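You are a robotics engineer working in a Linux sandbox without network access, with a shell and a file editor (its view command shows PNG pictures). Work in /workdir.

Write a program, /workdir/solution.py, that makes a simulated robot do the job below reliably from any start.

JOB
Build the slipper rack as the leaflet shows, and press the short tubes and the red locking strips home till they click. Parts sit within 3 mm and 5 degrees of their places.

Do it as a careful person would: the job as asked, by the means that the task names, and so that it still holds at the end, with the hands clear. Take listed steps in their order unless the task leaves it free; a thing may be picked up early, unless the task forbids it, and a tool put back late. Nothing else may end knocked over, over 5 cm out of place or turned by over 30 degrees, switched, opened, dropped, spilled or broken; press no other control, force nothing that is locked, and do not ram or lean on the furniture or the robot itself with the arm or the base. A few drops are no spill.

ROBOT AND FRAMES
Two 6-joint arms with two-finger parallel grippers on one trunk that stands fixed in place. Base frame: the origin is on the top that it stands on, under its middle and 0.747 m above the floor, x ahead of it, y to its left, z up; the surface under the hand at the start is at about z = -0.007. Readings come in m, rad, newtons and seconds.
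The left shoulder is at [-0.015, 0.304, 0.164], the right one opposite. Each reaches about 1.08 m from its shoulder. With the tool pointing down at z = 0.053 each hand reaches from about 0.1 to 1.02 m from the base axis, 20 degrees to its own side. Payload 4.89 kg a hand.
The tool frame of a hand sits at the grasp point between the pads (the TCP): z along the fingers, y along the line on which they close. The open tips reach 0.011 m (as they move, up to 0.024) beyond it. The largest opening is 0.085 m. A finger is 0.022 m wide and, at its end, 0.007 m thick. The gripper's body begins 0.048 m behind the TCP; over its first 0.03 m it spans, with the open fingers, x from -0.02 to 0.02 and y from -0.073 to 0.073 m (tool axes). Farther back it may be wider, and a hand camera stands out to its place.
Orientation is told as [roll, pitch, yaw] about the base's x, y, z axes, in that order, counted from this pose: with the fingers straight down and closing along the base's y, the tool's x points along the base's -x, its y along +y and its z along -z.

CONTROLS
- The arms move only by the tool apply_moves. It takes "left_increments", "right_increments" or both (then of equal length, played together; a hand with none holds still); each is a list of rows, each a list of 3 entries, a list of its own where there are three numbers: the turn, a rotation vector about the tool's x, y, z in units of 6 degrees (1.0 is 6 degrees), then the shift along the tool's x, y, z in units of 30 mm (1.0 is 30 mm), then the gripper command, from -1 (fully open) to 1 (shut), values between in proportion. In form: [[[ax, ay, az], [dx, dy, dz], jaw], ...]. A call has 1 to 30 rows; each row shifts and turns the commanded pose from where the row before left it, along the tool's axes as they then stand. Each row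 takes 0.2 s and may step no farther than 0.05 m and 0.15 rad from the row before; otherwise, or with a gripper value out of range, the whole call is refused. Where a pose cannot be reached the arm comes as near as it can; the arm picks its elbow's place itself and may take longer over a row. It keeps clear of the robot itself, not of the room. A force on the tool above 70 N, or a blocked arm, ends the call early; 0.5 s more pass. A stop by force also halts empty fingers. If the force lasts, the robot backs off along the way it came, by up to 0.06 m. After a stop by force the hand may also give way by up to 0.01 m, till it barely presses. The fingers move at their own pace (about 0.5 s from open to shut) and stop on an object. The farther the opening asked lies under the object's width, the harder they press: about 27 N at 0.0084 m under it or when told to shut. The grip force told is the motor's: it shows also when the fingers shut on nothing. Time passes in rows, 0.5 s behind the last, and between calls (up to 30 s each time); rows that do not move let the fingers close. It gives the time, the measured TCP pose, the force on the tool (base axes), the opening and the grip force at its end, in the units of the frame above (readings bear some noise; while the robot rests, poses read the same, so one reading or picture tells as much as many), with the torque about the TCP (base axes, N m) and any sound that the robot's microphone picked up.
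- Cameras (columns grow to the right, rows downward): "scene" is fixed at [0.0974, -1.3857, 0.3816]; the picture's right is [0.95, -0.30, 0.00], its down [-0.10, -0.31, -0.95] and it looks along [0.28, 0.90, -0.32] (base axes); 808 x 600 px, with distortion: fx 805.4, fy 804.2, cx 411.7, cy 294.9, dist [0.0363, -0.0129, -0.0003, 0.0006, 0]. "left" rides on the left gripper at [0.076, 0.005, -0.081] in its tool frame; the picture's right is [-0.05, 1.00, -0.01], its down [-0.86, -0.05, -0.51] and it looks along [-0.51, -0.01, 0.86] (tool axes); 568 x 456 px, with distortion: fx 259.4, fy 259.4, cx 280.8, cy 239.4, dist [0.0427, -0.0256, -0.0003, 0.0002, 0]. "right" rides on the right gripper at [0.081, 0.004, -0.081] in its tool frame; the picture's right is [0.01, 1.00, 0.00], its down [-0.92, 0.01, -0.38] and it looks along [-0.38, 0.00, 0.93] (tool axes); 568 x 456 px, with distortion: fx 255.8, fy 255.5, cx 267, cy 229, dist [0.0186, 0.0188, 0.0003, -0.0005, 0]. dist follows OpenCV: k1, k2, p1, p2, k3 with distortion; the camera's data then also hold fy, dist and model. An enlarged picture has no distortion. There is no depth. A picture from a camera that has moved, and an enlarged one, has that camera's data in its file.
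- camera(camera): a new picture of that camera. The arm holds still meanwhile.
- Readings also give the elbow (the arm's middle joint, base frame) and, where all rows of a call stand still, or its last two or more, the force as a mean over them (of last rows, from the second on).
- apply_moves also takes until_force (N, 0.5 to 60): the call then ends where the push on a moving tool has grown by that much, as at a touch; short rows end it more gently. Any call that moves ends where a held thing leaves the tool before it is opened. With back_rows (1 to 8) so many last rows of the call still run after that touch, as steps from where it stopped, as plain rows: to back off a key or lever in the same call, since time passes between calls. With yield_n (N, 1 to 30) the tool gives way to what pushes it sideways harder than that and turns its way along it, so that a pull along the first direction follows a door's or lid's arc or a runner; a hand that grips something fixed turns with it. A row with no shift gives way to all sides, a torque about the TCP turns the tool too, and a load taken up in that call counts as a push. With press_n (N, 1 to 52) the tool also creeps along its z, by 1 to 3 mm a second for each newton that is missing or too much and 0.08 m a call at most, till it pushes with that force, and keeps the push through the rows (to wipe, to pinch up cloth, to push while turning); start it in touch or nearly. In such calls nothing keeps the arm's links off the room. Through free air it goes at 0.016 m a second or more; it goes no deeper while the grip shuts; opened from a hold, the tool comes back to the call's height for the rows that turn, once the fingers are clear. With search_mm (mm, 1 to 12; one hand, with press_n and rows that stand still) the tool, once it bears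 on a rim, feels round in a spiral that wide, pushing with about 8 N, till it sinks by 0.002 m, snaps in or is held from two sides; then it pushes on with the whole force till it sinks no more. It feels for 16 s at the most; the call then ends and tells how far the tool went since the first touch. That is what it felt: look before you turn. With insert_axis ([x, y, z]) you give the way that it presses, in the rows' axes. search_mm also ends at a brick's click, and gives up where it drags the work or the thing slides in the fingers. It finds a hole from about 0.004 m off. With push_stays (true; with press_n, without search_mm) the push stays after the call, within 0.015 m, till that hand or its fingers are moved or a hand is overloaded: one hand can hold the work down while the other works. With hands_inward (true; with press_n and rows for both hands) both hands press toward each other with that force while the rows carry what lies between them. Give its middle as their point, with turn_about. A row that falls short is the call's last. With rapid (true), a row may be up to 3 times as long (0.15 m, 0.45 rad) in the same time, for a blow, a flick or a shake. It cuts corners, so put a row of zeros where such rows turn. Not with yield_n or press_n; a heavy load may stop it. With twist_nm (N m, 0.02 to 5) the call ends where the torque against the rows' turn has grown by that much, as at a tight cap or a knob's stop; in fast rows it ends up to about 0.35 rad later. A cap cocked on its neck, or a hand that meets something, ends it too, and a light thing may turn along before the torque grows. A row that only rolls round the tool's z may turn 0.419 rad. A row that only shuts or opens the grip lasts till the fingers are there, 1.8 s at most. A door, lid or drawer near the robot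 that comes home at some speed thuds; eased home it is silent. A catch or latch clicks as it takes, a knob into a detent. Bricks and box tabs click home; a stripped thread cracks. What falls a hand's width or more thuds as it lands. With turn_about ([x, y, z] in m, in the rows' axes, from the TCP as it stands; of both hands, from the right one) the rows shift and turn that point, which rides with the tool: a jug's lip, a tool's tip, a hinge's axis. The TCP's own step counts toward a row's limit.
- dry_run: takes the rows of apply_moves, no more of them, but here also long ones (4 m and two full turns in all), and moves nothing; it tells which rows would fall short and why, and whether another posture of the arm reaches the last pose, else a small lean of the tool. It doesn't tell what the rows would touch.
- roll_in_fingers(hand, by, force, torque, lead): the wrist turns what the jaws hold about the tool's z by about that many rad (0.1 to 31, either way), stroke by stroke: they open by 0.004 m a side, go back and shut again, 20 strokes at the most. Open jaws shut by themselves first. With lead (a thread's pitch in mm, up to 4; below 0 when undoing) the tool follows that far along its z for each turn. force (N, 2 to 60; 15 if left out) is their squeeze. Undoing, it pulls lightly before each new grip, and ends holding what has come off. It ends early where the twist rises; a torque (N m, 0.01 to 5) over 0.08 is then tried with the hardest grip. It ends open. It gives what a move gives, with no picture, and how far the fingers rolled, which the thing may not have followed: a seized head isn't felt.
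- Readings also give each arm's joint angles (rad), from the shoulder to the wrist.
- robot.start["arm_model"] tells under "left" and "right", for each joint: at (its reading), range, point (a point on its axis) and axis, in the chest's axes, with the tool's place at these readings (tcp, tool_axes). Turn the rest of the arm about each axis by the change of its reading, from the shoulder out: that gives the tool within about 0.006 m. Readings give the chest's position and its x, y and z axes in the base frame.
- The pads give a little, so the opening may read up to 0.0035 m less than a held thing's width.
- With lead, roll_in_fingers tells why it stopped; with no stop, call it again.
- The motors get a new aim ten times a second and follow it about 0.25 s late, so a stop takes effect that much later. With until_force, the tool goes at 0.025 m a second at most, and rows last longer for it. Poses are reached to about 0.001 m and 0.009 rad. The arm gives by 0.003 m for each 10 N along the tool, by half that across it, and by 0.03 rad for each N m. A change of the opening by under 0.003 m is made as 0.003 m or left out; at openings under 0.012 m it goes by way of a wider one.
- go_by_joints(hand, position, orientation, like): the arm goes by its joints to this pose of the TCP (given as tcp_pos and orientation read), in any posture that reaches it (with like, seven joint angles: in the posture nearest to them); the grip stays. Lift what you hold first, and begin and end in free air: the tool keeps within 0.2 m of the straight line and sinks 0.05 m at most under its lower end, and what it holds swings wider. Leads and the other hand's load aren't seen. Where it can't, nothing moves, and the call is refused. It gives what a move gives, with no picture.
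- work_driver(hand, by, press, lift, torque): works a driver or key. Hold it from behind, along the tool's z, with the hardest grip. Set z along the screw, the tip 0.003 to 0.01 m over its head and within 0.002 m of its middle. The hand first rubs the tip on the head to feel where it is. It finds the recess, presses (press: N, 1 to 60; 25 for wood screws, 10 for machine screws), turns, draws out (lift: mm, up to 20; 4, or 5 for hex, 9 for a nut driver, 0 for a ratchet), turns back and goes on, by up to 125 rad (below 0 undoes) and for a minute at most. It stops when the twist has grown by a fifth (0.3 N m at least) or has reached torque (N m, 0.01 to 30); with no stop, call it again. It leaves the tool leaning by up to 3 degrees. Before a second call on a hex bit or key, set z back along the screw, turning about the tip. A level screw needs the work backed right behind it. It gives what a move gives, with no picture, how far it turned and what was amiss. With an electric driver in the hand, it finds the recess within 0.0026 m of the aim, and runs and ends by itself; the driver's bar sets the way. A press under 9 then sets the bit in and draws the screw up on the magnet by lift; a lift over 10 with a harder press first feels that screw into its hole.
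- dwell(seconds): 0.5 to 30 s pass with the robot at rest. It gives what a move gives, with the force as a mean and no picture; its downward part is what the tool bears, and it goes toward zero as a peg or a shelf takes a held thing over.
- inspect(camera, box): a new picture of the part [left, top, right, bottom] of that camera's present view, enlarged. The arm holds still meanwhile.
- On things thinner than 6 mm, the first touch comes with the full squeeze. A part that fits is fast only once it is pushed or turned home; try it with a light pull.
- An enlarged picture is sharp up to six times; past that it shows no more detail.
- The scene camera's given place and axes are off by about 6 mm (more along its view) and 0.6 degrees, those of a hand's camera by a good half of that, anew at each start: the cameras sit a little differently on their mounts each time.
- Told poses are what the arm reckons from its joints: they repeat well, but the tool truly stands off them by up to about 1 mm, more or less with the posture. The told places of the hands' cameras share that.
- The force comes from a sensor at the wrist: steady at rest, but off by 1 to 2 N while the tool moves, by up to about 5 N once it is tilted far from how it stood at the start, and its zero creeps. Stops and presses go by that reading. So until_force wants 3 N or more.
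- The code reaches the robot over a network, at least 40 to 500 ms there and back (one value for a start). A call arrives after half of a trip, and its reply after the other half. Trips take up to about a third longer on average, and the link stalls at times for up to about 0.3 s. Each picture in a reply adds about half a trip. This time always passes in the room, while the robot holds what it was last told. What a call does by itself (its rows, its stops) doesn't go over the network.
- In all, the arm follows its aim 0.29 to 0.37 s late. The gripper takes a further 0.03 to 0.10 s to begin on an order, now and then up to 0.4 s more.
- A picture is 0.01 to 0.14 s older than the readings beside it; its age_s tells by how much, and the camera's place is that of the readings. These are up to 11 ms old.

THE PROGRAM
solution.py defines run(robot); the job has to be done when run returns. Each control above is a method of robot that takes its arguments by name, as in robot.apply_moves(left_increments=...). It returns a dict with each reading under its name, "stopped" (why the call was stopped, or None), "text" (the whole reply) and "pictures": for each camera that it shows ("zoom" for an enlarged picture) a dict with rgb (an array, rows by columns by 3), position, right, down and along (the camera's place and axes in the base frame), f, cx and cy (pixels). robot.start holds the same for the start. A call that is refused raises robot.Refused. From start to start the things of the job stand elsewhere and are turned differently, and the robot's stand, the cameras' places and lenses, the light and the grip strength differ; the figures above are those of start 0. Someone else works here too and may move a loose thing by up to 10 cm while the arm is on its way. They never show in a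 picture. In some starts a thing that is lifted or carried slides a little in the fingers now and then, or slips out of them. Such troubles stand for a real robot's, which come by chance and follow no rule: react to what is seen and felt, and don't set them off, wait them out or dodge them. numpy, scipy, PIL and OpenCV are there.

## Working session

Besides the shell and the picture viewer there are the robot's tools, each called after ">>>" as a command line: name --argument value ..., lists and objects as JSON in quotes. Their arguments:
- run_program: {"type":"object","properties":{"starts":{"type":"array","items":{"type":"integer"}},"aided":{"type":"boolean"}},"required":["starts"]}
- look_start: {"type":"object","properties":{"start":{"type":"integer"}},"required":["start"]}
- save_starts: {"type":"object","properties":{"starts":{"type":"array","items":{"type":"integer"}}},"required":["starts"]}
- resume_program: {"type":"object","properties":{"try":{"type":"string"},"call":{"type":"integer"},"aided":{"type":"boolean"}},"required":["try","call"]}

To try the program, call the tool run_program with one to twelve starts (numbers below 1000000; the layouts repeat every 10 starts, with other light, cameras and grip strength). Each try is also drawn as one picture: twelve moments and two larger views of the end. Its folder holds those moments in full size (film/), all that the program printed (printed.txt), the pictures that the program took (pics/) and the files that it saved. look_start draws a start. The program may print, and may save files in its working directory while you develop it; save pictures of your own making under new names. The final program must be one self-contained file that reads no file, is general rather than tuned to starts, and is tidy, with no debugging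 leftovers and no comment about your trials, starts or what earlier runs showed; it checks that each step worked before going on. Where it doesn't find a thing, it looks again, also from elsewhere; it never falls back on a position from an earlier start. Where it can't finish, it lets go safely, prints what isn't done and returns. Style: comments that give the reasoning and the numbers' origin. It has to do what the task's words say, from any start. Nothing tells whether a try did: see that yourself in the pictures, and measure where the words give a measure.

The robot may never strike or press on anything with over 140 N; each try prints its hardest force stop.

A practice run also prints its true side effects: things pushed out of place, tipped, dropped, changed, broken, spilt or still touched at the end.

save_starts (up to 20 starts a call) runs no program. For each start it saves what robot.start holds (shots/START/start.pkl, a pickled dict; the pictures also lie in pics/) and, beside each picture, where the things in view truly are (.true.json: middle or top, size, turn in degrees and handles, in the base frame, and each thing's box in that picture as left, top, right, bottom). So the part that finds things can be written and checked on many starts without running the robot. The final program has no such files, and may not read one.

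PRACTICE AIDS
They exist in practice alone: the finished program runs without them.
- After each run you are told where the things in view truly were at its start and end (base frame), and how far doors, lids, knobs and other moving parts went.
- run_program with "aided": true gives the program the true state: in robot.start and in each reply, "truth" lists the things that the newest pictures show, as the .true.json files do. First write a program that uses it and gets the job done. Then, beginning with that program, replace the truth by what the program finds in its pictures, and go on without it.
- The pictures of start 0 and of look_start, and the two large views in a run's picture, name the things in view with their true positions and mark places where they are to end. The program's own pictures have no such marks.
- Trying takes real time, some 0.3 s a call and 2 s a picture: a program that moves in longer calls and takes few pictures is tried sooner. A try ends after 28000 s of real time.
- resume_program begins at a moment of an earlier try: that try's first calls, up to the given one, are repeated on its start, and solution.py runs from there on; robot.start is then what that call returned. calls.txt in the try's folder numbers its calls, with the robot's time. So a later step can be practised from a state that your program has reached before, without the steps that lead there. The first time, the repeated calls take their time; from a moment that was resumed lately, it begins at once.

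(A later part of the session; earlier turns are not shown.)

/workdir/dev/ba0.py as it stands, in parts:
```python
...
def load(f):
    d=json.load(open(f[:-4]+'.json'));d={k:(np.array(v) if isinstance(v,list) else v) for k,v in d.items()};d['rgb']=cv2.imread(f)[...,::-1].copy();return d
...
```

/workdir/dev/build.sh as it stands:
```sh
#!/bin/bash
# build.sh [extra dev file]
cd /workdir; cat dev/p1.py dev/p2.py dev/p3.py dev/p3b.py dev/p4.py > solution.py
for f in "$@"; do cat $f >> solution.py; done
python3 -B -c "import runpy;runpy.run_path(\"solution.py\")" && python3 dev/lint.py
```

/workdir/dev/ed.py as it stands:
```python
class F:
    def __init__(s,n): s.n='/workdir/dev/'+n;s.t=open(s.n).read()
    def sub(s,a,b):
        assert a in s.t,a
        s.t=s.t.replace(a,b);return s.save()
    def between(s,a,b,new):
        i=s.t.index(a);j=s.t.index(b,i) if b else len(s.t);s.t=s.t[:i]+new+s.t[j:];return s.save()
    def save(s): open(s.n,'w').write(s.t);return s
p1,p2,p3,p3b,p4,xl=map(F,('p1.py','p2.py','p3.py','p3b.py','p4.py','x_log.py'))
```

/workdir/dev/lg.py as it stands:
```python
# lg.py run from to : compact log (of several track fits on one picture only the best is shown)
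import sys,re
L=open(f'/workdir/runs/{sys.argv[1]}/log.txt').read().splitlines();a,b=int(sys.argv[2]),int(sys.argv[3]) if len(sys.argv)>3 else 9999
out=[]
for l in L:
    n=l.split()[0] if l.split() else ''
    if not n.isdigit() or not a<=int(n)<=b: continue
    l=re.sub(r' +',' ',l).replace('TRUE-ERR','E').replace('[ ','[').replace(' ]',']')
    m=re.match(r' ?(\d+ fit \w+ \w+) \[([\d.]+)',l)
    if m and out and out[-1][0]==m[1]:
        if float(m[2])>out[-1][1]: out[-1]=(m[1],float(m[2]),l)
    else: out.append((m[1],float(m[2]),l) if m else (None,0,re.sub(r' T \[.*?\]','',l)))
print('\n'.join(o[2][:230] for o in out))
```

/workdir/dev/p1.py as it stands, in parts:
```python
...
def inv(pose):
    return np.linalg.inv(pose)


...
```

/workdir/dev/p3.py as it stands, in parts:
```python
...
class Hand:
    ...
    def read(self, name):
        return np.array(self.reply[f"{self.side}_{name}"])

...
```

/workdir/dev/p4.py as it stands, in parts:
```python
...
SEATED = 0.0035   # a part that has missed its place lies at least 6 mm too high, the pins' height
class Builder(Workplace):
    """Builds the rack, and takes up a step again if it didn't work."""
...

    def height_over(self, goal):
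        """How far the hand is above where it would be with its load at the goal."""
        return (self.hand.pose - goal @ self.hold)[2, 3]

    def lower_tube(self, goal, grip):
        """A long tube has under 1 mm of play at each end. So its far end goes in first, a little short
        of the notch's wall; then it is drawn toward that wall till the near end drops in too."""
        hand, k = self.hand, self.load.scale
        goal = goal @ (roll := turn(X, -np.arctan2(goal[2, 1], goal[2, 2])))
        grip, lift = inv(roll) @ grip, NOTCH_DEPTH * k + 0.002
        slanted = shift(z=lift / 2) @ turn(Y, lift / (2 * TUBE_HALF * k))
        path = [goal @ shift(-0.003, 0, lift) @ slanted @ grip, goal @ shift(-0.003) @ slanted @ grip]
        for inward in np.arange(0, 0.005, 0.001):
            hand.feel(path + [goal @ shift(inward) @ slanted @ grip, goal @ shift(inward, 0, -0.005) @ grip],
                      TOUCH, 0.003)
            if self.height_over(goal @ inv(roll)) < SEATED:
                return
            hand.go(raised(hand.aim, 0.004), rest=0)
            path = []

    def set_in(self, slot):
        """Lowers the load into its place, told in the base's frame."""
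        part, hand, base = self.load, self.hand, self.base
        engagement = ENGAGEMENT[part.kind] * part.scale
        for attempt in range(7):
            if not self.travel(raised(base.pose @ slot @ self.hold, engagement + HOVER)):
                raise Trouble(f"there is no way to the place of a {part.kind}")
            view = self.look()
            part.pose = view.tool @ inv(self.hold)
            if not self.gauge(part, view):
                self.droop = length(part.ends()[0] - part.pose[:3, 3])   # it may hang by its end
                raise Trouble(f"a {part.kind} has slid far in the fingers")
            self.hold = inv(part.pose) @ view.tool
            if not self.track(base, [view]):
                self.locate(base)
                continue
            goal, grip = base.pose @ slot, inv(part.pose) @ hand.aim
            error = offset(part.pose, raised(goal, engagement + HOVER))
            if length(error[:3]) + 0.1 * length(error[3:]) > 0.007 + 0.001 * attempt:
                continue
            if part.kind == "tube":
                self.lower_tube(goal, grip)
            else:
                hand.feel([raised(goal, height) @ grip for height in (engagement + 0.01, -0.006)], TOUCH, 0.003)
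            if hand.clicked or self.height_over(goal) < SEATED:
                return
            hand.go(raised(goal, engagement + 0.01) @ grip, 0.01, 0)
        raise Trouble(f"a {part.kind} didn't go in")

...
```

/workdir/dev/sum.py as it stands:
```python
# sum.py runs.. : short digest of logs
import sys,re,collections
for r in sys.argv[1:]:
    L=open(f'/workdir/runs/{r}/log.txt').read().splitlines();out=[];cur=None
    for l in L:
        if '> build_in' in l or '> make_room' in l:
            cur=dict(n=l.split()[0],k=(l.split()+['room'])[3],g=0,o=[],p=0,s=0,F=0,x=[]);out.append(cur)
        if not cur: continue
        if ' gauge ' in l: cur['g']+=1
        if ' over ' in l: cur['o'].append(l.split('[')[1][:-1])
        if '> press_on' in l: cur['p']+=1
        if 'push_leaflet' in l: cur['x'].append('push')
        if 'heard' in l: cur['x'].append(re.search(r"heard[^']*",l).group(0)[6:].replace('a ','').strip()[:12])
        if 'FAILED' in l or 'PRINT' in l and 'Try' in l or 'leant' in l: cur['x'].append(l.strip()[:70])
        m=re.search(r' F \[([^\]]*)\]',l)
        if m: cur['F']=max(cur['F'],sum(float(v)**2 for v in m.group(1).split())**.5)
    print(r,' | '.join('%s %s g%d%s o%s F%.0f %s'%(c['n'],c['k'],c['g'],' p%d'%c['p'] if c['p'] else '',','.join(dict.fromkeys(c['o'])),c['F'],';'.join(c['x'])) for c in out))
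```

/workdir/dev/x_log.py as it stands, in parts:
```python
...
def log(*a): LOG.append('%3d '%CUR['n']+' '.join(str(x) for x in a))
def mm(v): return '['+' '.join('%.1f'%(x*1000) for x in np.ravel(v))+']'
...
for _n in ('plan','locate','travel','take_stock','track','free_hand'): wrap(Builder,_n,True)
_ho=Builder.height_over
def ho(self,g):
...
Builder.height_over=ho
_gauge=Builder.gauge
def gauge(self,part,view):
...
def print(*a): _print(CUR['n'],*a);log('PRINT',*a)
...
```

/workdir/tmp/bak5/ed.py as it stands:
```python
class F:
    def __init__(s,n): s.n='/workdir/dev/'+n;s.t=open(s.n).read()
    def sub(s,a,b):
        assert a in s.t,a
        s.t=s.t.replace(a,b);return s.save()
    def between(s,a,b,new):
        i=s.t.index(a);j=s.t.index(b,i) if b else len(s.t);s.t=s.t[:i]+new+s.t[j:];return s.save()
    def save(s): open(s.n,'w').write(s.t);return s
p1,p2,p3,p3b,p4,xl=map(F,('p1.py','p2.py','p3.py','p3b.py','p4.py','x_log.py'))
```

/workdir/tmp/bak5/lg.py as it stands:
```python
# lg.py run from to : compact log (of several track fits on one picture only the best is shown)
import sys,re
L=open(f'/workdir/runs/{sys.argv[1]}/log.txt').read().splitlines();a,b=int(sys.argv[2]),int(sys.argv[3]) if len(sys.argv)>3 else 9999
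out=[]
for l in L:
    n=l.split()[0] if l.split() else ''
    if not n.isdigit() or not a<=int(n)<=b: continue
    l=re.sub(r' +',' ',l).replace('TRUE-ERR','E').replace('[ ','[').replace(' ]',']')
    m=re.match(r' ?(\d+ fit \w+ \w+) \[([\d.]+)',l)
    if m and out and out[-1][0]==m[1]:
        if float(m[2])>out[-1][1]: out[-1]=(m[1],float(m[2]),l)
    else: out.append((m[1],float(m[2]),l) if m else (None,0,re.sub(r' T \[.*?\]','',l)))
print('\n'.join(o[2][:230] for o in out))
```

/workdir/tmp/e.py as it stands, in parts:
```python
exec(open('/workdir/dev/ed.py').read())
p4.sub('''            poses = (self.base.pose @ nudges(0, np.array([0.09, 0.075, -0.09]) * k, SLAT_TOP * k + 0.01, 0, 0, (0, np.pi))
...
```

>>> run_program --starts '[221,61,202,245,219,11]' --aided true

```text
start 221: the program ran to its end; ended at 615 s after 311 calls; force stops 0; side effects: none; picture: runs/039_start221/film.png
truly, at the start (base frame, m): slipper rack base middle [0.367, -0.314, 0.012], turned -96.0 degrees; side bar middle [0.242, -0.589, 0.012], turned -89.0 degrees; side bar middle [0.356, -0.631, 0.012], turned -74.0 degrees; long tube middle [0.323, 0.059, 0.01], turned -168.0 degrees; long tube middle [0.331, 0.018, 0.01], turned -168.0 degrees; long tube middle [0.34, -0.023, 0.01], turned -168.0 degrees; long tube middle [0.349, -0.064, 0.01], turned -168.0 degrees; long tube middle [0.358, -0.105, 0.01], turned -168.0 degrees; short tube middle [0.214, -0.515, 0.067], turned -25.0 degrees; short tube middle [0.26, -0.513, 0.067], turned -106.0 degrees; short tube middle [0.306, -0.511, 0.067], turned 148.0 degrees; short tube middle [0.352, -0.509, 0.067], turned 58.0 degrees; locking strip middle [0.38, -0.689, -0.002], turned -83.0 degrees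; locking strip middle [0.316, -0.784, -0.002], turned -69.0 degrees; leaflet middle [0.607, -0.293, 0.125], turned -91.0 degrees; tube rest middle [0.34, -0.024, 0.001], turned -78.0 degrees
truly, at the end (base frame, m): slipper rack base middle [0.405, -0.308, 0.012], turned -91.0 degrees; side bar middle [0.402, -0.446, 0.148], turned 89.0 degrees; side bar middle [0.408, -0.171, 0.148], turned -91.0 degrees; long tube middle [0.337, -0.307, 0.155], turned 89.0 degrees; long tube middle [0.371, -0.309, 0.155], turned -91.0 degrees; long tube middle [0.405, -0.309, 0.155], turned 89.0 degrees; long tube middle [0.439, -0.31, 0.155], turned 89.0 degrees; long tube middle [0.473, -0.31, 0.155], turned -91.0 degrees; short tube middle [0.497, -0.448, 0.076], turned 94.0 degrees; short tube middle [0.313, -0.169, 0.076], turned 31.0 degrees; short tube middle [0.307, -0.444, 0.076], turned -103.0 degrees; locking strip middle [0.408, -0.171, 0.168], turned -91.0 degrees; locking strip middle [0.402, -0.446, 0.168], turned 89.0 degrees; leaflet middle [0.629, -0.293, 0.125], turned -91.0 degrees; tube rest middle [0.34, -0.026, 0.001], turned -78.0 degrees; peg middle [0.363, 0.348, 0.004], turned -87.0 degrees
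truly, parts that move: brown mailer left lid wing turns from 90 (shut) to 0 (open) degrees: 0 at the start, 0 to 0 on the way, 0 at the end; brown mailer back wall turns from 90 (shut) to 0 (open) degrees: -0 at the start, -0 to -0 on the way, -0 at the end; brown mailer left back ear turns from 90 (shut) to 0 (open) degrees: 0 at the start, 0 to 0 on the way, 0 at the end; brown mailer left inner wall turns from 90 (shut) to 0 (open) degrees: 0 at the start, 0 to 0 on the way, 0 at the end; brown mailer left wall top turns from 90 (shut) to 0 (open) degrees: 0 at the start, 0 to 0 on the way, 0 at the end
311 The rack is built.
311 calls 311 real 660s

start 61: the program ran to its end; ended at 750 s after 330 calls; force stops 0; side effects: none; picture: runs/039_start61/film.png
truly, at the start (base frame, m): slipper rack base middle [0.367, -0.314, 0.012], turned -96.0 degrees; side bar middle [0.242, -0.589, 0.012], turned -89.0 degrees; side bar middle [0.356, -0.631, 0.012], turned -74.0 degrees; long tube middle [0.323, 0.059, 0.01], turned -168.0 degrees; long tube middle [0.331, 0.018, 0.01], turned -168.0 degrees; long tube middle [0.34, -0.023, 0.01], turned -168.0 degrees; long tube middle [0.349, -0.064, 0.01], turned -168.0 degrees; long tube middle [0.358, -0.105, 0.01], turned -168.0 degrees; short tube middle [0.214, -0.515, 0.067], turned -25.0 degrees; short tube middle [0.26, -0.513, 0.067], turned -106.0 degrees; short tube middle [0.306, -0.511, 0.067], turned 148.0 degrees; short tube middle [0.352, -0.509, 0.067], turned 58.0 degrees; locking strip middle [0.316, -0.784, -0.002], turned -69.0 degrees; leaflet middle [0.607, -0.293, 0.125], turned -91.0 degrees; tube rest middle [0.34, -0.024, 0.001], turned -78.0 degrees; brown mailer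 left front ear middle [0.114, -0.946, -0.007], turned to -0.0 degrees (shut 90.0, open 0.0)
truly, at the end (base frame, m): slipper rack base middle [0.414, -0.309, 0.012], turned -94.0 degrees; side bar middle [0.405, -0.447, 0.148], turned 86.0 degrees; side bar middle [0.422, -0.171, 0.148], turned -94.0 degrees; long tube middle [0.346, -0.304, 0.155], turned -94.0 degrees; long tube middle [0.38, -0.307, 0.155], turned -94.0 degrees; long tube middle [0.414, -0.309, 0.155], turned -94.0 degrees; long tube middle [0.448, -0.311, 0.155], turned 86.0 degrees; long tube middle [0.482, -0.313, 0.155], turned -93.0 degrees; short tube middle [0.517, -0.178, 0.076], turned -55.0 degrees; short tube middle [0.5, -0.453, 0.076], turned 91.0 degrees; short tube middle [0.328, -0.166, 0.076], turned 29.0 degrees; short tube middle [0.311, -0.441, 0.076], turned -106.0 degrees; locking strip middle [0.422, -0.171, 0.168], turned -93.0 degrees; locking strip middle [0.405, -0.447, 0.168], turned 87.0 degrees; leaflet middle [0.629, -0.293, 0.125], turned -90.0 degrees; tube rest middle [0.341, -0.026, 0.001], turned -77.0 degrees
truly, parts that move: brown mailer left front ear turns from 90 (shut) to 0 (open) degrees: -0 at the start, -0 to -0 on the way, -0 at the end; brown mailer left wall top turns from 90 (shut) to 0 (open) degrees: 0 at the start, 0 to 0 on the way, 0 at the end; brown mailer left outer wall turns from 90 (shut) to 0 (open) degrees: 0 at the start, 0 to 0 on the way, 0 at the end; brown mailer left back ear turns from 90 (shut) to 0 (open) degrees: 0 at the start, 0 to 0 on the way, 0 at the end; brown mailer left lid wing turns from 90 (shut) to 0 (open) degrees: 0 at the start, 0 to 0 on the way, 0 at the end; brown mailer left inner wall turns from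 90 (shut) to 0 (open) degrees: 0 at the start, 0 to 0 on the way, 0 at the end
187 Trying again: a bar was not where it had been.
330 The rack is built.
330 calls 330 real 730s

start 202: the program ran to its end; ended at 784 s after 372 calls; force stops 0; side effects: none; picture: runs/039_start202/film.png
truly, at the start (base frame, m): slipper rack base middle [0.267, -0.418, 0.013], turned -91.0 degrees; side bar middle [0.163, -0.712, 0.013], turned -88.0 degrees; side bar middle [0.208, -0.758, 0.013], turned -88.0 degrees; long tube middle [0.449, -0.08, 0.011], turned 158.0 degrees; long tube middle [0.433, -0.119, 0.011], turned 158.0 degrees; long tube middle [0.417, -0.158, 0.011], turned 158.0 degrees; long tube middle [0.401, -0.197, 0.011], turned 158.0 degrees; long tube middle [0.385, -0.235, 0.011], turned 158.0 degrees; short tube middle [0.179, -0.633, 0.068], turned -136.0 degrees; short tube middle [0.225, -0.634, 0.068], turned 174.0 degrees; short tube middle [0.271, -0.636, 0.068], turned -141.0 degrees; short tube middle [0.317, -0.637, 0.068], turned 144.0 degrees; locking strip middle [0.13, -0.831, -0.001], turned -112.0 degrees; locking strip middle [0.226, -0.921, -0.001], turned -112.0 degrees; shoe cleaner spray middle [0.621, 0.013, 0.106], turned 6.0 degrees; leaflet middle [0.51, -0.549, 0.126], turned -93.0 degrees
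truly, at the end (base frame, m): slipper rack base middle [0.359, -0.425, 0.013], turned -95.0 degrees; side bar middle [0.371, -0.287, 0.15], turned -95.0 degrees; side bar middle [0.347, -0.562, 0.15], turned 85.0 degrees; long tube middle [0.291, -0.419, 0.157], turned -95.0 degrees; long tube middle [0.325, -0.421, 0.157], turned 85.0 degrees; long tube middle [0.359, -0.425, 0.157], turned 85.0 degrees; long tube middle [0.393, -0.427, 0.157], turned 85.0 degrees; long tube middle [0.426, -0.429, 0.157], turned -95.0 degrees; short tube middle [0.465, -0.295, 0.078], turned 62.0 degrees; short tube middle [0.442, -0.571, 0.078], turned 58.0 degrees; short tube middle [0.276, -0.279, 0.078], turned 53.0 degrees; short tube middle [0.252, -0.554, 0.078], turned -17.0 degrees; locking strip middle [0.371, -0.287, 0.17], turned -95.0 degrees; locking strip middle [0.347, -0.562, 0.17], turned -95.0 degrees; tube rest middle [0.415, -0.156, 0.002], turned -112.0 degrees; leaflet middle [0.661, 0.421, 0.126], turned -96.0 degrees
truly, parts that move: brown mailer left lid wing turns from 90 (shut) to 0 (open) degrees: 0 at the start, 0 to 0 on the way, 0 at the end; brown mailer left inner wall turns from 90 (shut) to 0 (open) degrees: 0 at the start, 0 to 0 on the way, 0 at the end
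272 Trying again: a part slipped out of the fingers.
372 The rack is built.
372 calls 372 real 825s

start 245: the program ran to its end; ended at 734 s after 351 calls; force stops 0; side effects: none; picture: runs/039_start245/film.png
truly, at the start (base frame, m): slipper rack base middle [0.281, -0.409, 0.01], turned -94.0 degrees; side bar middle [0.269, -0.696, 0.011], turned -95.0 degrees; side bar middle [0.259, -0.752, 0.011], turned -92.0 degrees; long tube middle [0.423, -0.061, 0.008], turned -169.0 degrees; long tube middle [0.43, -0.1, 0.008], turned -169.0 degrees; long tube middle [0.438, -0.139, 0.008], turned -169.0 degrees; long tube middle [0.446, -0.177, 0.008], turned -169.0 degrees; long tube middle [0.453, -0.216, 0.008], turned -169.0 degrees; short tube middle [0.21, -0.631, 0.062], turned 15.0 degrees; short tube middle [0.254, -0.632, 0.062], turned 161.0 degrees; short tube middle [0.297, -0.633, 0.062], turned 117.0 degrees; short tube middle [0.34, -0.633, 0.062], turned -53.0 degrees; locking strip middle [0.295, -0.811, -0.003], turned -97.0 degrees; locking strip middle [0.199, -0.864, -0.003], turned -100.0 degrees; leaflet middle [0.521, -0.556, 0.124], turned -89.0 degrees; tube rest middle [0.438, -0.139, 0.0], turned -79.0 degrees
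truly, at the end (base frame, m): slipper rack base middle [0.359, -0.414, 0.01], turned -94.0 degrees; side bar middle [0.368, -0.285, 0.138], turned -94.0 degrees; side bar middle [0.351, -0.544, 0.138], turned 86.0 degrees; long tube middle [0.295, -0.41, 0.145], turned -94.0 degrees; long tube middle [0.327, -0.412, 0.145], turned -94.0 degrees; long tube middle [0.359, -0.414, 0.145], turned 86.0 degrees; long tube middle [0.391, -0.417, 0.145], turned 86.0 degrees; long tube middle [0.423, -0.418, 0.145], turned 86.0 degrees; short tube middle [0.457, -0.291, 0.071], turned -146.0 degrees; short tube middle [0.44, -0.549, 0.071], turned 46.0 degrees; short tube middle [0.279, -0.279, 0.071], turned -43.0 degrees; short tube middle [0.262, -0.538, 0.071], turned 146.0 degrees; locking strip middle [0.351, -0.544, 0.157], turned -94.0 degrees; locking strip middle [0.368, -0.285, 0.157], turned 86.0 degrees; tube rest middle [0.438, -0.139, 0.0], turned -80.0 degrees; leaflet middle [0.637, 0.462, 0.124], turned -92.0 degrees
truly, parts that move: brown mailer left lid wing turns from 90 (shut) to 0 (open) degrees: 0 at the start, 0 to 0 on the way, 0 at the end; brown mailer left inner wall turns from 90 (shut) to 0 (open) degrees: 0 at the start, 0 to 0 on the way, 0 at the end; brown mailer left back ear turns from 90 (shut) to 0 (open) degrees: 0 at the start, 0 to 0 on the way, 0 at the end
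248 Trying again: a part slipped out of the fingers.
351 The rack is built.
351 calls 351 real 739s

start 219: the program ran to its end; ended at 570 s after 289 calls; force stops 0; side effects: none; picture: runs/039_start219/film.png
truly, at the start (base frame, m): slipper rack base middle [0.378, -0.308, 0.01], turned -90.0 degrees; side bar middle [0.337, -0.555, 0.01], turned -92.0 degrees; side bar middle [0.366, -0.616, 0.01], turned -77.0 degrees; long tube middle [0.254, 0.06, 0.008], turned 174.0 degrees; long tube middle [0.249, 0.021, 0.008], turned 174.0 degrees; long tube middle [0.245, -0.019, 0.008], turned 174.0 degrees; long tube middle [0.24, -0.058, 0.008], turned 174.0 degrees; long tube middle [0.236, -0.097, 0.008], turned 174.0 degrees; short tube middle [0.287, -0.487, 0.062], turned 0.0 degrees; short tube middle [0.33, -0.495, 0.062], turned -107.0 degrees; short tube middle [0.372, -0.503, 0.062], turned 29.0 degrees; short tube middle [0.415, -0.511, 0.062], turned 54.0 degrees; locking strip middle [0.319, -0.708, -0.003], turned -106.0 degrees; locking strip middle [0.316, -0.787, -0.003], turned -125.0 degrees; tube holder middle [0.351, -0.499, 0.003], turned -101.0 degrees; leaflet middle [0.621, -0.258, 0.124], turned -88.0 degrees
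truly, at the end (base frame, m): slipper rack base middle [0.406, -0.296, 0.01], turned -90.0 degrees; side bar middle [0.406, -0.426, 0.138], turned 90.0 degrees; side bar middle [0.405, -0.166, 0.138], turned -90.0 degrees; long tube middle [0.342, -0.297, 0.145], turned -90.0 degrees; long tube middle [0.374, -0.297, 0.145], turned -90.0 degrees; long tube middle [0.405, -0.297, 0.145], turned -90.0 degrees; long tube middle [0.437, -0.296, 0.145], turned 90.0 degrees; long tube middle [0.469, -0.296, 0.145], turned -90.0 degrees; short tube middle [0.495, -0.166, 0.07], turned 56.0 degrees; short tube middle [0.495, -0.426, 0.07], turned -99.0 degrees; short tube middle [0.316, -0.167, 0.07], turned 85.0 degrees; short tube middle [0.317, -0.426, 0.07], turned -93.0 degrees; locking strip middle [0.405, -0.166, 0.157], turned -90.0 degrees; locking strip middle [0.406, -0.426, 0.157], turned -90.0 degrees; leaflet middle [0.621, -0.258, 0.124], turned -88.0 degrees; peg middle [0.365, 0.304, 0.004], turned -88.0 degrees
truly, parts that move: brown mailer left inner wall turns from 90 (shut) to 0 (open) degrees: 0 at the start, 0 to 0 on the way, 0 at the end; brown mailer left back ear turns from 90 (shut) to 0 (open) degrees: 0 at the start, 0 to 0 on the way, 0 at the end
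289 The rack is built.
289 calls 289 real 594s

start 11: the program ran to its end; ended at 772 s after 415 calls; force stops 0; side effects: none; picture: runs/039_start11/film.png
truly, at the start (base frame, m): slipper rack base middle [0.367, -0.314, 0.012], turned -96.0 degrees; side bar middle [0.242, -0.589, 0.012], turned -89.0 degrees; side bar middle [0.356, -0.631, 0.012], turned -74.0 degrees; long tube middle [0.323, 0.059, 0.01], turned -168.0 degrees; long tube middle [0.331, 0.018, 0.01], turned -168.0 degrees; long tube middle [0.34, -0.023, 0.01], turned -168.0 degrees; long tube middle [0.349, -0.064, 0.01], turned -168.0 degrees; long tube middle [0.358, -0.105, 0.01], turned -168.0 degrees; short tube middle [0.214, -0.515, 0.067], turned -25.0 degrees; short tube middle [0.26, -0.513, 0.067], turned -106.0 degrees; short tube middle [0.306, -0.511, 0.067], turned 148.0 degrees; short tube middle [0.351, -0.509, 0.067], turned 58.0 degrees; locking strip middle [0.379, -0.689, -0.002], turned -83.0 degrees; locking strip middle [0.316, -0.784, -0.002], turned -69.0 degrees; tube rest middle [0.34, -0.024, 0.001], turned -78.0 degrees; leaflet middle [0.607, -0.293, 0.125], turned -91.0 degrees
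truly, at the end (base frame, m): slipper rack base middle [0.414, -0.308, 0.012], turned -93.0 degrees; side bar middle [0.406, -0.446, 0.148], turned 87.0 degrees; side bar middle [0.422, -0.17, 0.148], turned -93.0 degrees; long tube middle [0.346, -0.304, 0.155], turned -93.0 degrees; long tube middle [0.38, -0.306, 0.155], turned -93.0 degrees; long tube middle [0.415, -0.308, 0.155], turned -93.0 degrees; long tube middle [0.448, -0.31, 0.155], turned 87.0 degrees; long tube middle [0.482, -0.312, 0.155], turned -93.0 degrees; short tube middle [0.517, -0.176, 0.076], turned -121.0 degrees; short tube middle [0.501, -0.451, 0.076], turned 93.0 degrees; short tube middle [0.327, -0.165, 0.076], turned 30.0 degrees; short tube middle [0.312, -0.44, 0.076], turned -106.0 degrees; locking strip middle [0.422, -0.17, 0.168], turned -93.0 degrees; locking strip middle [0.406, -0.446, 0.168], turned -93.0 degrees; leaflet middle [0.627, -0.294, 0.125], turned -91.0 degrees; tube rest middle [0.34, -0.024, 0.001], turned -79.0 degrees
truly, parts that move: brown mailer left back ear turns from 90 (shut) to 0 (open) degrees: 0 at the start, 0 to 0 on the way, 0 at the end; brown mailer left lid wing turns from 90 (shut) to 0 (open) degrees: 0 at the start, 0 to 0 on the way, 0 at the end; brown mailer left inner wall turns from 90 (shut) to 0 (open) degrees: 0 at the start, 0 to 0 on the way, 0 at the end; brown mailer left wall top turns from 90 (shut) to 0 (open) degrees: 0 at the start, 0 to 0 on the way, 0 at the end
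139 Trying again: a part slipped out of the fingers.
283 Trying again: a part slipped out of the fingers.
336 Trying again: a strip has slid far in the fingers.
415 The rack is built.
415 calls 415 real 803s
```

```bash
cd /workdir; python3 dev/sum.py 039_start11 039_start202 039_start245; grep -n -A12 "slid far" runs/039_start11/log.txt | cut -c1-220 | head -40; grep -n -B6 "slid far" runs/039_start11/log.txt | cut -c1-220
```

```text
039_start11 34 room g0 o F4 push | 51 post g1 o1.4 F20 snap | 73 post g1 o0.5 F21 snap | 92 post g1 o1.8 F17 snap | 112 post g1 o1.3 F18 snap | 131 bar g0 o F1 139 PRINT Trying again: a part slipped out of the fingers. | 163 bar g1 o-0.4 F2  | 179 bar g2 o-0.4 F3  | 198 tube g1 o0.8 F2  | 215 tube g1 o-0.0 F2  | 233 tube g1 o0.4 F2  | 252 tube g1 o0.6 F1  | 272 tube g0 o F1 283 PRINT Trying again: a part slipped out of the fingers. | 308 tube g1 o-1.4 F1  | 325 strip g1 o F2 336 PRINT Trying again: a strip has slid far in the fingers. | 366 strip g1 p1 o-0.5 F21 snap | 389 strip g1 p1 o-0.8 F30 snap
039_start202 30 room g0 o F5 push | 47 post g1 o F1 snap | 64 post g1 o F2 snap | 82 post g1 o F1 snap | 99 post g1 o F2 snap | 117 bar g2 o-0.6 F2  | 137 bar g1 o-0.6 F1  | 154 tube g3 o15.9,4.9,4.8,4.5,4.6,8.5,4.3,4.1,4.0,3.9,7.5,3.7,3.8,3.6,3.4 F2  | 210 tube g1 o0.4 F1  | 227 tube g1 o0.6 F2  | 245 tube g1 o0.3 F1  | 262 tube g0 o F2 272 PRINT Trying again: a part slipped out of the fingers. | 297 tube g1 o-0.2 F1  | 315 strip g2 p1 o3.1 F32 snap | 343 strip g2 p1 o2.9 F21 snap
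039_start245 30 room g0 o F2 push | 47 post g1 o1.3 F31 snap | 67 post g1 o1.3 F26 snap | 88 post g1 o1.9 F23 snap | 107 post g1 o1.3 F34 snap | 128 bar g2 o-0.8 F1  | 148 bar g1 o-0.6 F1  | 165 tube g1 o-0.0 F1  | 185 tube g1 o-0.4 F1  | 203 tube g1 o-0.3 F1  | 221 tube g1 o-0.5 F2  | 238 tube g0 o F1 248 PRINT Trying again: a part slipped out of the fingers. | 272 tube g1 o0.3 F1  | 290 strip g3 p1 o4.0,-0.3 F44 snap | 323 strip g1 p1 o-0.4 F42 snap
189:336 PRINT Trying again: a strip has slid far in the fingers.
190-340   mv [288.6 -794.8 17.3] F [-0.7 -0.4  1.1] T [ 0.06 -0.05  0.01] w [26.0]  row 28 : F by as muc
191-354   fit track strip [0.65 1.   0.63] [0.1 -0.1 -0.0 -0.0 0.0 0.3] TRUE-ERR [0.1 -0.3 0.3] 
192-354   truly [('[374.0 -764.0 -2.0]', 0)]
193-366   find strip True 1.67 [374.2 -763.6 -6.4] | 1.67 [374.2 -763.6 -7.1] | 1.67 [374.2 -763.6 -7.1] | 0.83 [316.9 -784.4 -7.7]
194-366     close 358 1.66 [1.   0.63 0.98] [373.4 -763.2 -7.9] TRUE-ERR [-0.5 0.4 0.1]
195-366   locate strip   None [61.3 -0.3 0.0 -0.0 -0.0 -13.9] TRUE-ERR [-0.6 0.8 0.3]
196-366 > build_in strip [0.0 -137.6 169.5]
197-368   hold [-29.7 0.0 25.5] stance [[-1.19, 0.43, 0.1, 0.0, 1.57, -1.54], [-0.51, 0.29, 0.27, -0.0, 1.57, -0.45]]
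198-371   fit track strip [1.] [0.6 -1.0 -0.0 -0.0 0.0 0.1] TRUE-ERR [0.4 0.1 0.3] 
199-372   mv [346.4 -774.0 17.7] F [-0.5 -1.4 -0.5] T [ 0.2  -0.08  0.  ] w [36.4]  
200-374 > set_in [-0.0 -137.6 169.5]
201-377   gauge strip True [1.] [-0.3 -0.2 -1.9 0.0 16.4 1.6] TRUE-ERR [-0.0 -0.4 -2.0]
183-325 > build_in strip [0.0 -137.6 169.5]
184-327   hold [-29.7 0.0 25.5] stance [[-1.34, 0.42, 0.1, -0.0, 1.57, -1.7], [-0.51, 0.29, 0.27, -0.0, 1.57, -0.45]]
185-330   fit track strip [1.] [0.3 -0.8 -0.0 -0.0 0.0 0.1] TRUE-ERR [-0.0 -0.7 0.3] 
186-331   mv [288.2 -794.2 17.2] F [-1.1 -1.4 -0.4] T [ 0.22 -0.18  0.  ] w [35.6]  
187-333 > set_in [-0.0 -137.6 169.5]
188-336   gauge strip False [0.39] [1.7 -0.6 -1.9 0.1 -14.2 -1.0] TRUE-ERR [-60.4 3.7 -1.2]
189:336 PRINT Trying again: a strip has slid far in the fingers.
```

View /workdir/runs/039_start11/film.png

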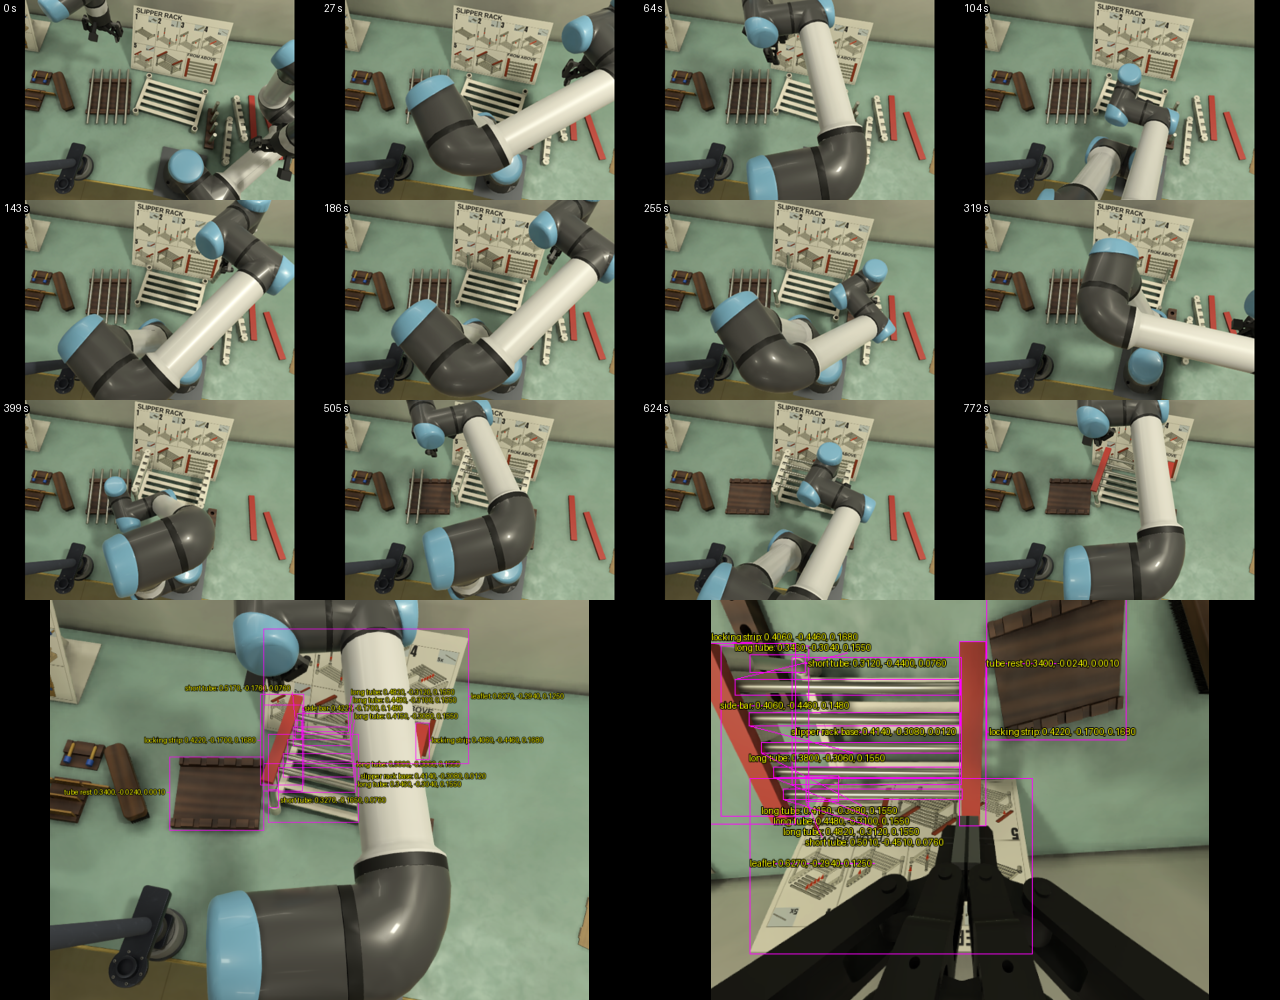

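```bash
cd /workdir; python3 dev/lg.py 039_start202 154 228 | cut -c1-170
```

```text
154 fit track base [0.96] [-0.1 -0.3 0.4 0.3 -1.5 -1.5] E [-0.2 -0.1 1.4] 
154 fit track bar [0.95] [0.8 -0.3 -0.7 6.0 -4.0 -3.2] E [0.1 -0.3 -0.2] 
154 > build_in tube [68.0 0.0 163.1]
156 hold [-107.1 0.0 16.0] stance [[0.44, 0.33, 0.1, -0.11, 1.67, 0.83], [-0.71, 0.35, 0.25, 0.0, 1.57, -2.18]]
159 fit track rest [1.] [0.0 -0.5 0.0 -0.0 -0.0 3.7] E [0.1 -1.0 1.0] 
160 mv [287.6 -195.1 27.4] F [0.3 0.4 -0.6] w [19.1] 
162 > set_in [68.0 -0.0 163.1]
167 gauge tube True [0.68] [0.8 0.0 0.0 0.0 0.1 -0.1] E [-0.2 1.3 16.6] dz 50
167 fit track base [0.92] [0.8 -0.6 0.2 2.0 -1.2 0.2] E [0.5 -0.9 1.3] 
168 mv [414.1 -546.7 188.5] F [0. 0.3 -1.5] w [11.5] row 16 : F by as muc
168 over tube [15.9]
170 mv [413.8 -546.3 177.5] F [0.3 0.9 1.] w [11.5] row 9 : F by as much
170 over tube [4.9]
172 mv [414.1 -544.2 177.4] F [-0.1 0.1 0.8] w [11.5] row 11 : F by as muc
172 over tube [4.8]
174 mv [413.6 -544.6 177.1] F [0.8 0.1 0.7] w [11.5] row 10 : F by as muc
174 over tube [4.5]
176 mv [414.4 -542.4 177.2] F [0.8 0.1 0.] w [11.5] row 11 : F by as muc
176 over tube [4.6]
177 over tube [8.5]
182 gauge tube True [0.96] [-3.3 0.1 -0.0 0.0 -0.2 -0.7] E [-0.9 -2.0 3.5] dz 25
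182 fit track base [0.94] [0.2 0.9 0.3 1.1 -2.9 2.1] E [0.7 -1.0 1.3] 
183 mv [415.5 -542.4 177.2] F [0.5 0.1 0.] w [11.5] row 21 : F by as muc
183 over tube [4.3]
185 mv [414.9 -542.7 177.5] F [0.1 0.6 1.4] w [11.5] row 10 : F by as muc
185 over tube [4.6]
187 mv [415.5 -540.6 177.0] F [0.2 0.3 1.6] w [11.5] row 11 : F by as muc
187 over tube [4.1]
189 mv [415.0 -539.3 176.9] F [-0.1 0.3 0.8] w [11.5] row 11 : F by as muc
189 over tube [4.0]
191 mv [415.8 -538.6 176.8] F [0.7 -0.5 1.] w [11.5] row 11 : F by as muc
191 over tube [3.9]
192 over tube [7.5]
197 gauge tube True [0.96] [0.1 -0.1 -0.0 0.0 -0.1 0.3] E [-0.0 -2.4 3.3] dz 22
197 fit track base [0.92] [0.3 4.1 0.2 0.1 -3.5 8.5] E [0.4 -0.9 1.3] 
198 mv [416.4 -537.7 176.7] F [0.8 -0.1 0.6] w [11.5] row 20 : F by as muc
198 over tube [3.7]
200 mv [416.2 -537.6 176.8] F [0.1 0.1 1.] w [11.5] row 10 : F by as muc
200 over tube [3.8]
202 mv [416.2 -535.6 176.6] F [0.7 0.1 0.8] w [11.5] row 11 : F by as muc
202 over tube [3.6]
204 mv [416.5 -534.5 176.8] F [0.4 0. 1.1] w [11.5] row 11 : F by as muc
204 over tube [3.8]
206 mv [416.3 -533.6 176.4] F [0.4 0.2 0.9] w [11.5] row 10 : F by as muc
206 over tube [3.4]
206 over tube [3.4]
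209 fit track base [0.98] [0.2 3.7 0.0 -1.1 -3.4 2.2] E [-0.0 -0.3 1.1] 
210 seat tube True [1.] [1.7 0.4 0.0 0.0 0.1 -1.6] E [0.1 -0.4 0.4] dz 16
210 > build_in tube [34.0 0.0 163.1]
212 hold [-54.0 0.0 16.0] stance [[0.33, 0.35, 0.11, -0.0, 1.57, 0.72], [-0.27, 0.31, 0.25, 0.0, 1.57, 1.39]]
215 fit track rest [0.92] [1.7 3.1 -0.0 0.0 0.0 -8.3] E [0.8 -0.8 1.0] 
216 mv [350.1 -175.3 27.7] F [0.7 -0.1 0.7] w [18.7] 
218 > set_in [34.0 0.0 163.1]
222 gauge tube True [1.] [0.6 -0.1 0.0 -0.0 0.2 0.1] E [-0.0 -0.1 1.1] dz 14
222 fit track base [0.96] [-0.2 1.0 0.2 0.0 -0.4 0.4] E [-0.1 0.7 1.3] 
223 mv [397.1 -373.5 173.3] F [0.4 -0.1 1.2] w [11.5] row 19 : F by as muc
223 over tube [0.4]
223 over tube [0.4]
226 fit track base [0.96] [-0.0 -0.2 0.5 -0.2 -1.1 0.1] E [-0.1 0.4 1.5] 
227 seat tube True [0.95] [-1.1 -0.2 -0.0 -0.0 -0.0 0.8] E [-0.5 -0.3 0.6] dz 14
227 > build_in tube [0.0 0.0 163.1]
```

```bash
cd /workdir; python3 - <<'E'
import glob,re
for f in sorted(glob.glob('runs/0[123]*/log.txt')):
    if int(f[5:8])<18: continue
    for l in open(f):
        if ' gauge ' in l and ' fit ' not in l:
            m=re.search(r'gauge (\w+) (\w+) \[([^\]]*)\] \[([^\]]*)\](?: TRUE-ERR \[([^\]]*)\])?(.*)',l)
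            if not m: continue
            v=[float(x) for x in m.group(4).split()];e=[float(x) for x in (m.group(5) or '0').split()]
            if max(map(abs,v[:3]))>4 or max(map(abs,v[3:]))>30 or max(map(abs,e))>3.5 or m.group(2)=='False': print(f[5:-8],l.strip()[:150].replace('TRUE-ERR','E'))
E
```

```text
018_start22 293   gauge strip True [0.93] [-1.4 -0.2 -7.0 0.0 60.4 1.7] E [0.0 0.1 -1.5] tilt 5
019_start30 109   gauge post True [0.98] [-0.9 0.2 4.1 -0.0 4.8 -1.4] E [-0.1 0.7 0.2]
020_start42 496   gauge tube True [0.77] [10.3 -0.2 0.0 0.0 0.1 1.0] E [0.4 3.5 -18.5] dz 42
020_start42 500   gauge tube True [0.91] [-0.2 0.2 0.0 -0.0 -0.0 -0.5] E [0.3 3.5 -17.8] dz 42
020_start42 769   gauge tube True [0.95] [-0.7 -0.0 0.0 -0.0 0.1 0.1] E [-0.7 0.3 -5.2] dz 24
022_start44 199   gauge tube True [1.] [-4.6 0.1 0.0 0.0 0.1 -0.6] E [0.6 1.0 -0.3] dz 14
022_start57 55   gauge post True [0.96] [0.6 -0.0 5.4 0.0 6.0 0.8] E [0.4 -0.5 -0.3]
022_start58 299   gauge strip True [1.] [1.2 0.4 -2.8 -0.1 47.8 -0.2] E [-0.6 0.0 -0.7] tilt 3
024_start43 96   gauge post True [0.89] [-18.6 -0.3 -4.7 0.1 -167.4 -2.5] E [3.5 1.3 -18.0] tilt 1
024_start43 100   gauge post True [0.86] [-1.2 -0.1 0.9 0.0 -25.6 -0.7] E [-0.9 0.1 -19.4] tilt 10
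024_start43 106   gauge post True [0.86] [-1.4 0.2 0.9 -0.0 6.0 -0.9] E [-1.2 -0.2 -20.9] tilt 13
024_start43 112   gauge post True [0.82] [1.1 0.1 1.8 0.0 10.6 1.6] E [-1.6 -0.4 -20.1] tilt 14
024_start43 118   gauge post True [0.81] [1.7 0.1 1.0 0.0 24.2 3.3] E [-1.3 -0.2 -18.6] tilt 14
024_start43 124   gauge post True [0.79] [-0.8 0.1 0.6 -0.0 6.4 1.8] E [-1.3 -0.2 -19.8] tilt 13
024_start43 130   gauge post True [0.79] [0.4 0.1 1.3 -0.0 8.3 0.2] E [-1.8 -0.0 -19.1] tilt 14
024_start43 152   gauge post True [0.71] [-8.9 -0.8 -34.4 -0.1 -205.6 1.5] E [8.7 21.5 -24.7]
024_start43 170   gauge post True [0.76] [-8.7 -0.3 -5.9 -0.1 -45.7 3.4] E [9.7 21.3 -37.5] tilt 11
024_start43 174   gauge post True [0.84] [-2.6 -0.0 -1.9 0.0 -4.4 1.8] E [9.3 21.5 -40.9] tilt 14
029_start100 152   gauge bar True [0.91] [0.9 -0.7 -5.0 0.4 -56.6 0.6] E [0.9 0.3 0.9] tilt 3
029_start100 173   gauge tube True [0.76] [0.0 -0.0 -0.0 0.0 0.0 0.2] E [0.2 2.4 4.0] dz 27
029_start100 208   gauge tube False [0.43] [2.8 0.2 0.0 -0.0 0.0 -0.9] E [-0.8 4.0 8.0] dz 32
032_start66 326   gauge post True [1.] [-0.3 -0.5 -6.5 -0.0 -60.4 2.0] E [0.3 1.8 0.2] tilt 5
037_start66 422   gauge bar True [0.97] [0.2 -0.1 -2.3 0.1 -34.4 0.8] E [0.6 0.4 -0.3] tilt 2
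037_start66 547   gauge tube True [0.9] [0.1 -0.2 0.0 -0.0 0.1 0.7] E [0.3 1.3 6.5] dz 44
037_start66 657   gauge tube True [1.] [0.5 -0.1 0.0 -0.0 0.3 0.7] E [0.5 -0.7 5.3] dz 27
038_start63 524   gauge bar True [0.99] [1.2 0.3 -4.1 -0.2 -52.0 0.0]
038_start63 661   gauge tube True [0.75] [21.8 0.1 -0.0 -0.0 -0.1 -0.3] E [-0.5 -0.7 2.4] dz 14
039_start11 191   gauge bar True [0.94] [-1.4 -0.3 -6.1 0.2 79.7 -1.7] E [-0.2 -1.0 -0.2] tilt 5
039_start11 336   gauge strip False [0.39] [1.7 -0.6 -1.9 0.1 -14.2 -1.0] E [-60.4 3.7 -1.2]
039_start202 130   gauge bar True [0.99] [-0.5 -0.1 -2.9 0.0 30.6 -1.0] E [-0.2 -0.1 -0.1] tilt 2
039_start202 167   gauge tube True [0.68] [0.8 0.0 0.0 0.0 0.1 -0.1] E [-0.2 1.3 16.6] dz 50
039_start202 327   gauge strip True [1.] [0.3 -0.1 -3.2 0.0 41.5 -0.8] E [0.2 -0.1 -0.1] tilt 3
039_start202 356   gauge strip True [0.92] [-0.4 -0.2 -4.5 0.0 55.8 -0.8] E [0.3 -0.9 -0.7] tilt 4
039_start219 144   gauge bar True [0.92] [-0.7 -0.8 -6.6 0.4 75.9 0.6] E [-0.2 -1.4 0.2] tilt 5
039_start219 236   gauge tube True [0.95] [0.5 -0.6 0.0 -0.0 0.2 2.8] E [0.7 1.0 3.7] dz 26
039_start245 141   gauge bar True [0.97] [-0.7 -0.0 -2.6 0.0 36.8 0.7] E [0.3 -1.0 0.1] tilt 2
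039_start245 301   gauge strip True [0.95] [0.8 -0.0 -4.1 0.0 60.6 1.2] E [1.3 -0.7 -1.7] tilt 3
```

```bash
cd /workdir; python3 - <<'E'
exec(open('dev/ed.py').read())
p4.between('''    def height_over(self, goal):''','''    def lower_tube''','''    def is_down(self, goal):
        """Whether the hand is as low as it would be with its load at the goal. A long tube may have slid
        down in the fingers unseen, but with an end on a notch's wall it holds the hand up by 8 mm at least."""
        return (self.hand.pose - goal @ self.hold)[2, 3] < (0.006 if self.load.kind == "tube" else SEATED)

''')
p4.sub("if self.height_over(goal @ inv(roll)) < SEATED:","if self.is_down(goal @ inv(roll)):")
p4.sub("if hand.clicked or self.height_over(goal) < SEATED:","if hand.clicked or self.is_down(goal):")
xl.between("_ho=Builder.height_over","_gauge=Builder.gauge",'''_ho=Builder.is_down
def ho(self,g):
    r=_ho(self,g);log('  over',self.load.kind,mm((self.hand.pose - g @ self.hold)[2, 3]));return r
Builder.is_down=ho
''')
E
dev/build.sh dev/x_log.py; grep -n -A8 "slipped" runs/039_start{11,202,245}/log.txt | cut -c1-190 | grep -v "fit track" | sed 's/runs.039_//; s/.log.txt//'
```

```text
NO ATTR {'CELL', 'append', 'TOP'}
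lines 1669 long []
start11:60:139 PRINT Trying again: a part slipped out of the fingers.
start11-64-151   truly [('[243.0 -588.0 12.0]', 0)]
start11-65-163   find bar True 1.78 [243.0 -587.7 -7.6] | 1.78 [242.9 -587.7 -7.7] | 1.78 [242.9 -587.7 -7.7] | 1.78 [243.0 -584.9 -7.4]
start11-66-163     close 155 1.77 [0.98 1.   1.  ] [242.8 -588.2 -7.9] TRUE-ERR [-0.1 -0.2 0.1]
start11-67-163   locate bar   None [0.9 0.2 -0.0 0.0 -0.0 -8.6] TRUE-ERR [-0.2 -0.2 0.2]
start11-68-163 > build_in bar [0.0 -137.6 135.6]
--
start11:166:283 PRINT Trying again: a part slipped out of the fingers.
start11-168-296   truly [('[326.0 59.0 10.0]', 11)]
start11-169-308   find tube True 1.36 [325.3 57.9 9.3] | 0.91 [325.2 57.5 0.4] | 0.75 [361.5 199.4 -0.4] | 0.70 [410.2 77.9 13.4]
start11-170-308     close 300 1.29 [0.69 0.72 0.82] [324.9 58.3 9.2] TRUE-ERR [-1.1 -0.7 -0.8] dz 14
start11-171-308   locate tube   None [-4.7 -1.2 -1.0 21.5 -0.3 3141.4] TRUE-ERR [-1.1 -0.7 -0.8] dz 14
start11-172-308 > build_in tube [-67.8 0.0 162.6]
start11-173-310   hold [-53.8 0.0 16.0] stance [[0.89, 0.49, 0.1, 0.01, 1.58, 0.69], [-0.27, 0.26, 0.25, 0.0, 1.57, -1.78]]
start11-174-314   mv [271.8 48.4 23.7] F [-0.6 -1.2 -0.5] T [ 0.17 -0.1   0.  ] w [18.8]  
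--
start202:164:272 PRINT Trying again: a part slipped out of the fingers.
start202-166-285   truly [('[451.0 -79.0 11.0]', 56)]
start202-167-297   find tube True 1.41 [451.7 -79.8 12.5] | 1.02 [451.9 -78.6 7.9] | 0.93 [447.1 -75.0 16.7] | 0.77 [584.7 -136.4 16.2]
start202-168-297     close 289 1.36 [0.78 0.72 0.78] [452.0 -79.8 11.0] TRUE-ERR [1.0 -0.8 -0.0] dz 16
start202-169-297   locate tube   None [-4.6 -0.8 -1.1 -9.2 -0.1 3139.6] TRUE-ERR [1.0 -0.8 -0.0] dz 16
start202-170-297 > build_in tube [-68.0 0.0 163.1]
start202-171-299   hold [-54.0 0.0 16.0] stance [[0.54, 0.48, 0.11, -0.0, 1.57, 0.93], [-0.84, 0.19, 0.25, -0.0, 1.57, -2.32]]
start202-172-303   mv [402.2 -60.2 26.3] F [0.7 0.5 0.2] T [-0.07  0.1  -0.01] w [18.7]  
--
start245:140:248 PRINT Trying again: a part slipped out of the fingers.
start245-142-260   truly [('[452.0 -57.0 8.0]', 12)]
start245-143-272   find tube True 1.44 [451.5 -56.6 8.3] | 1.12 [452.5 -58.5 3.4] | 0.75 [387.5 -207.6 1.7] | 0.72 [362.7 -71.2 12.2]
start245-144-272     close 264 1.33 [0.61 0.62 0.59] [451.4 -56.4 8.8] TRUE-ERR [-0.6 0.6 0.8] dz 13
start245-145-272   locate tube   None [27.9 0.9 0.8 -0.0 5.2 -9.1] TRUE-ERR [-0.6 0.6 0.8] dz 13
start245-146-272 > build_in tube [-64.0 0.0 153.3]
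start245-147-274   hold [-49.8 0.0 16.0] stance [[0.53, 0.48, 0.1, -0.0, 1.57, 0.34], [-0.77, 0.2, 0.24, -0.0, 1.57, -2.27]]
start245-148-278   mv [402.4 -65.4 24.5] F [-1.  -0.7  0.2] T [ 0.1  -0.11 -0.01] w [18.2]  
```

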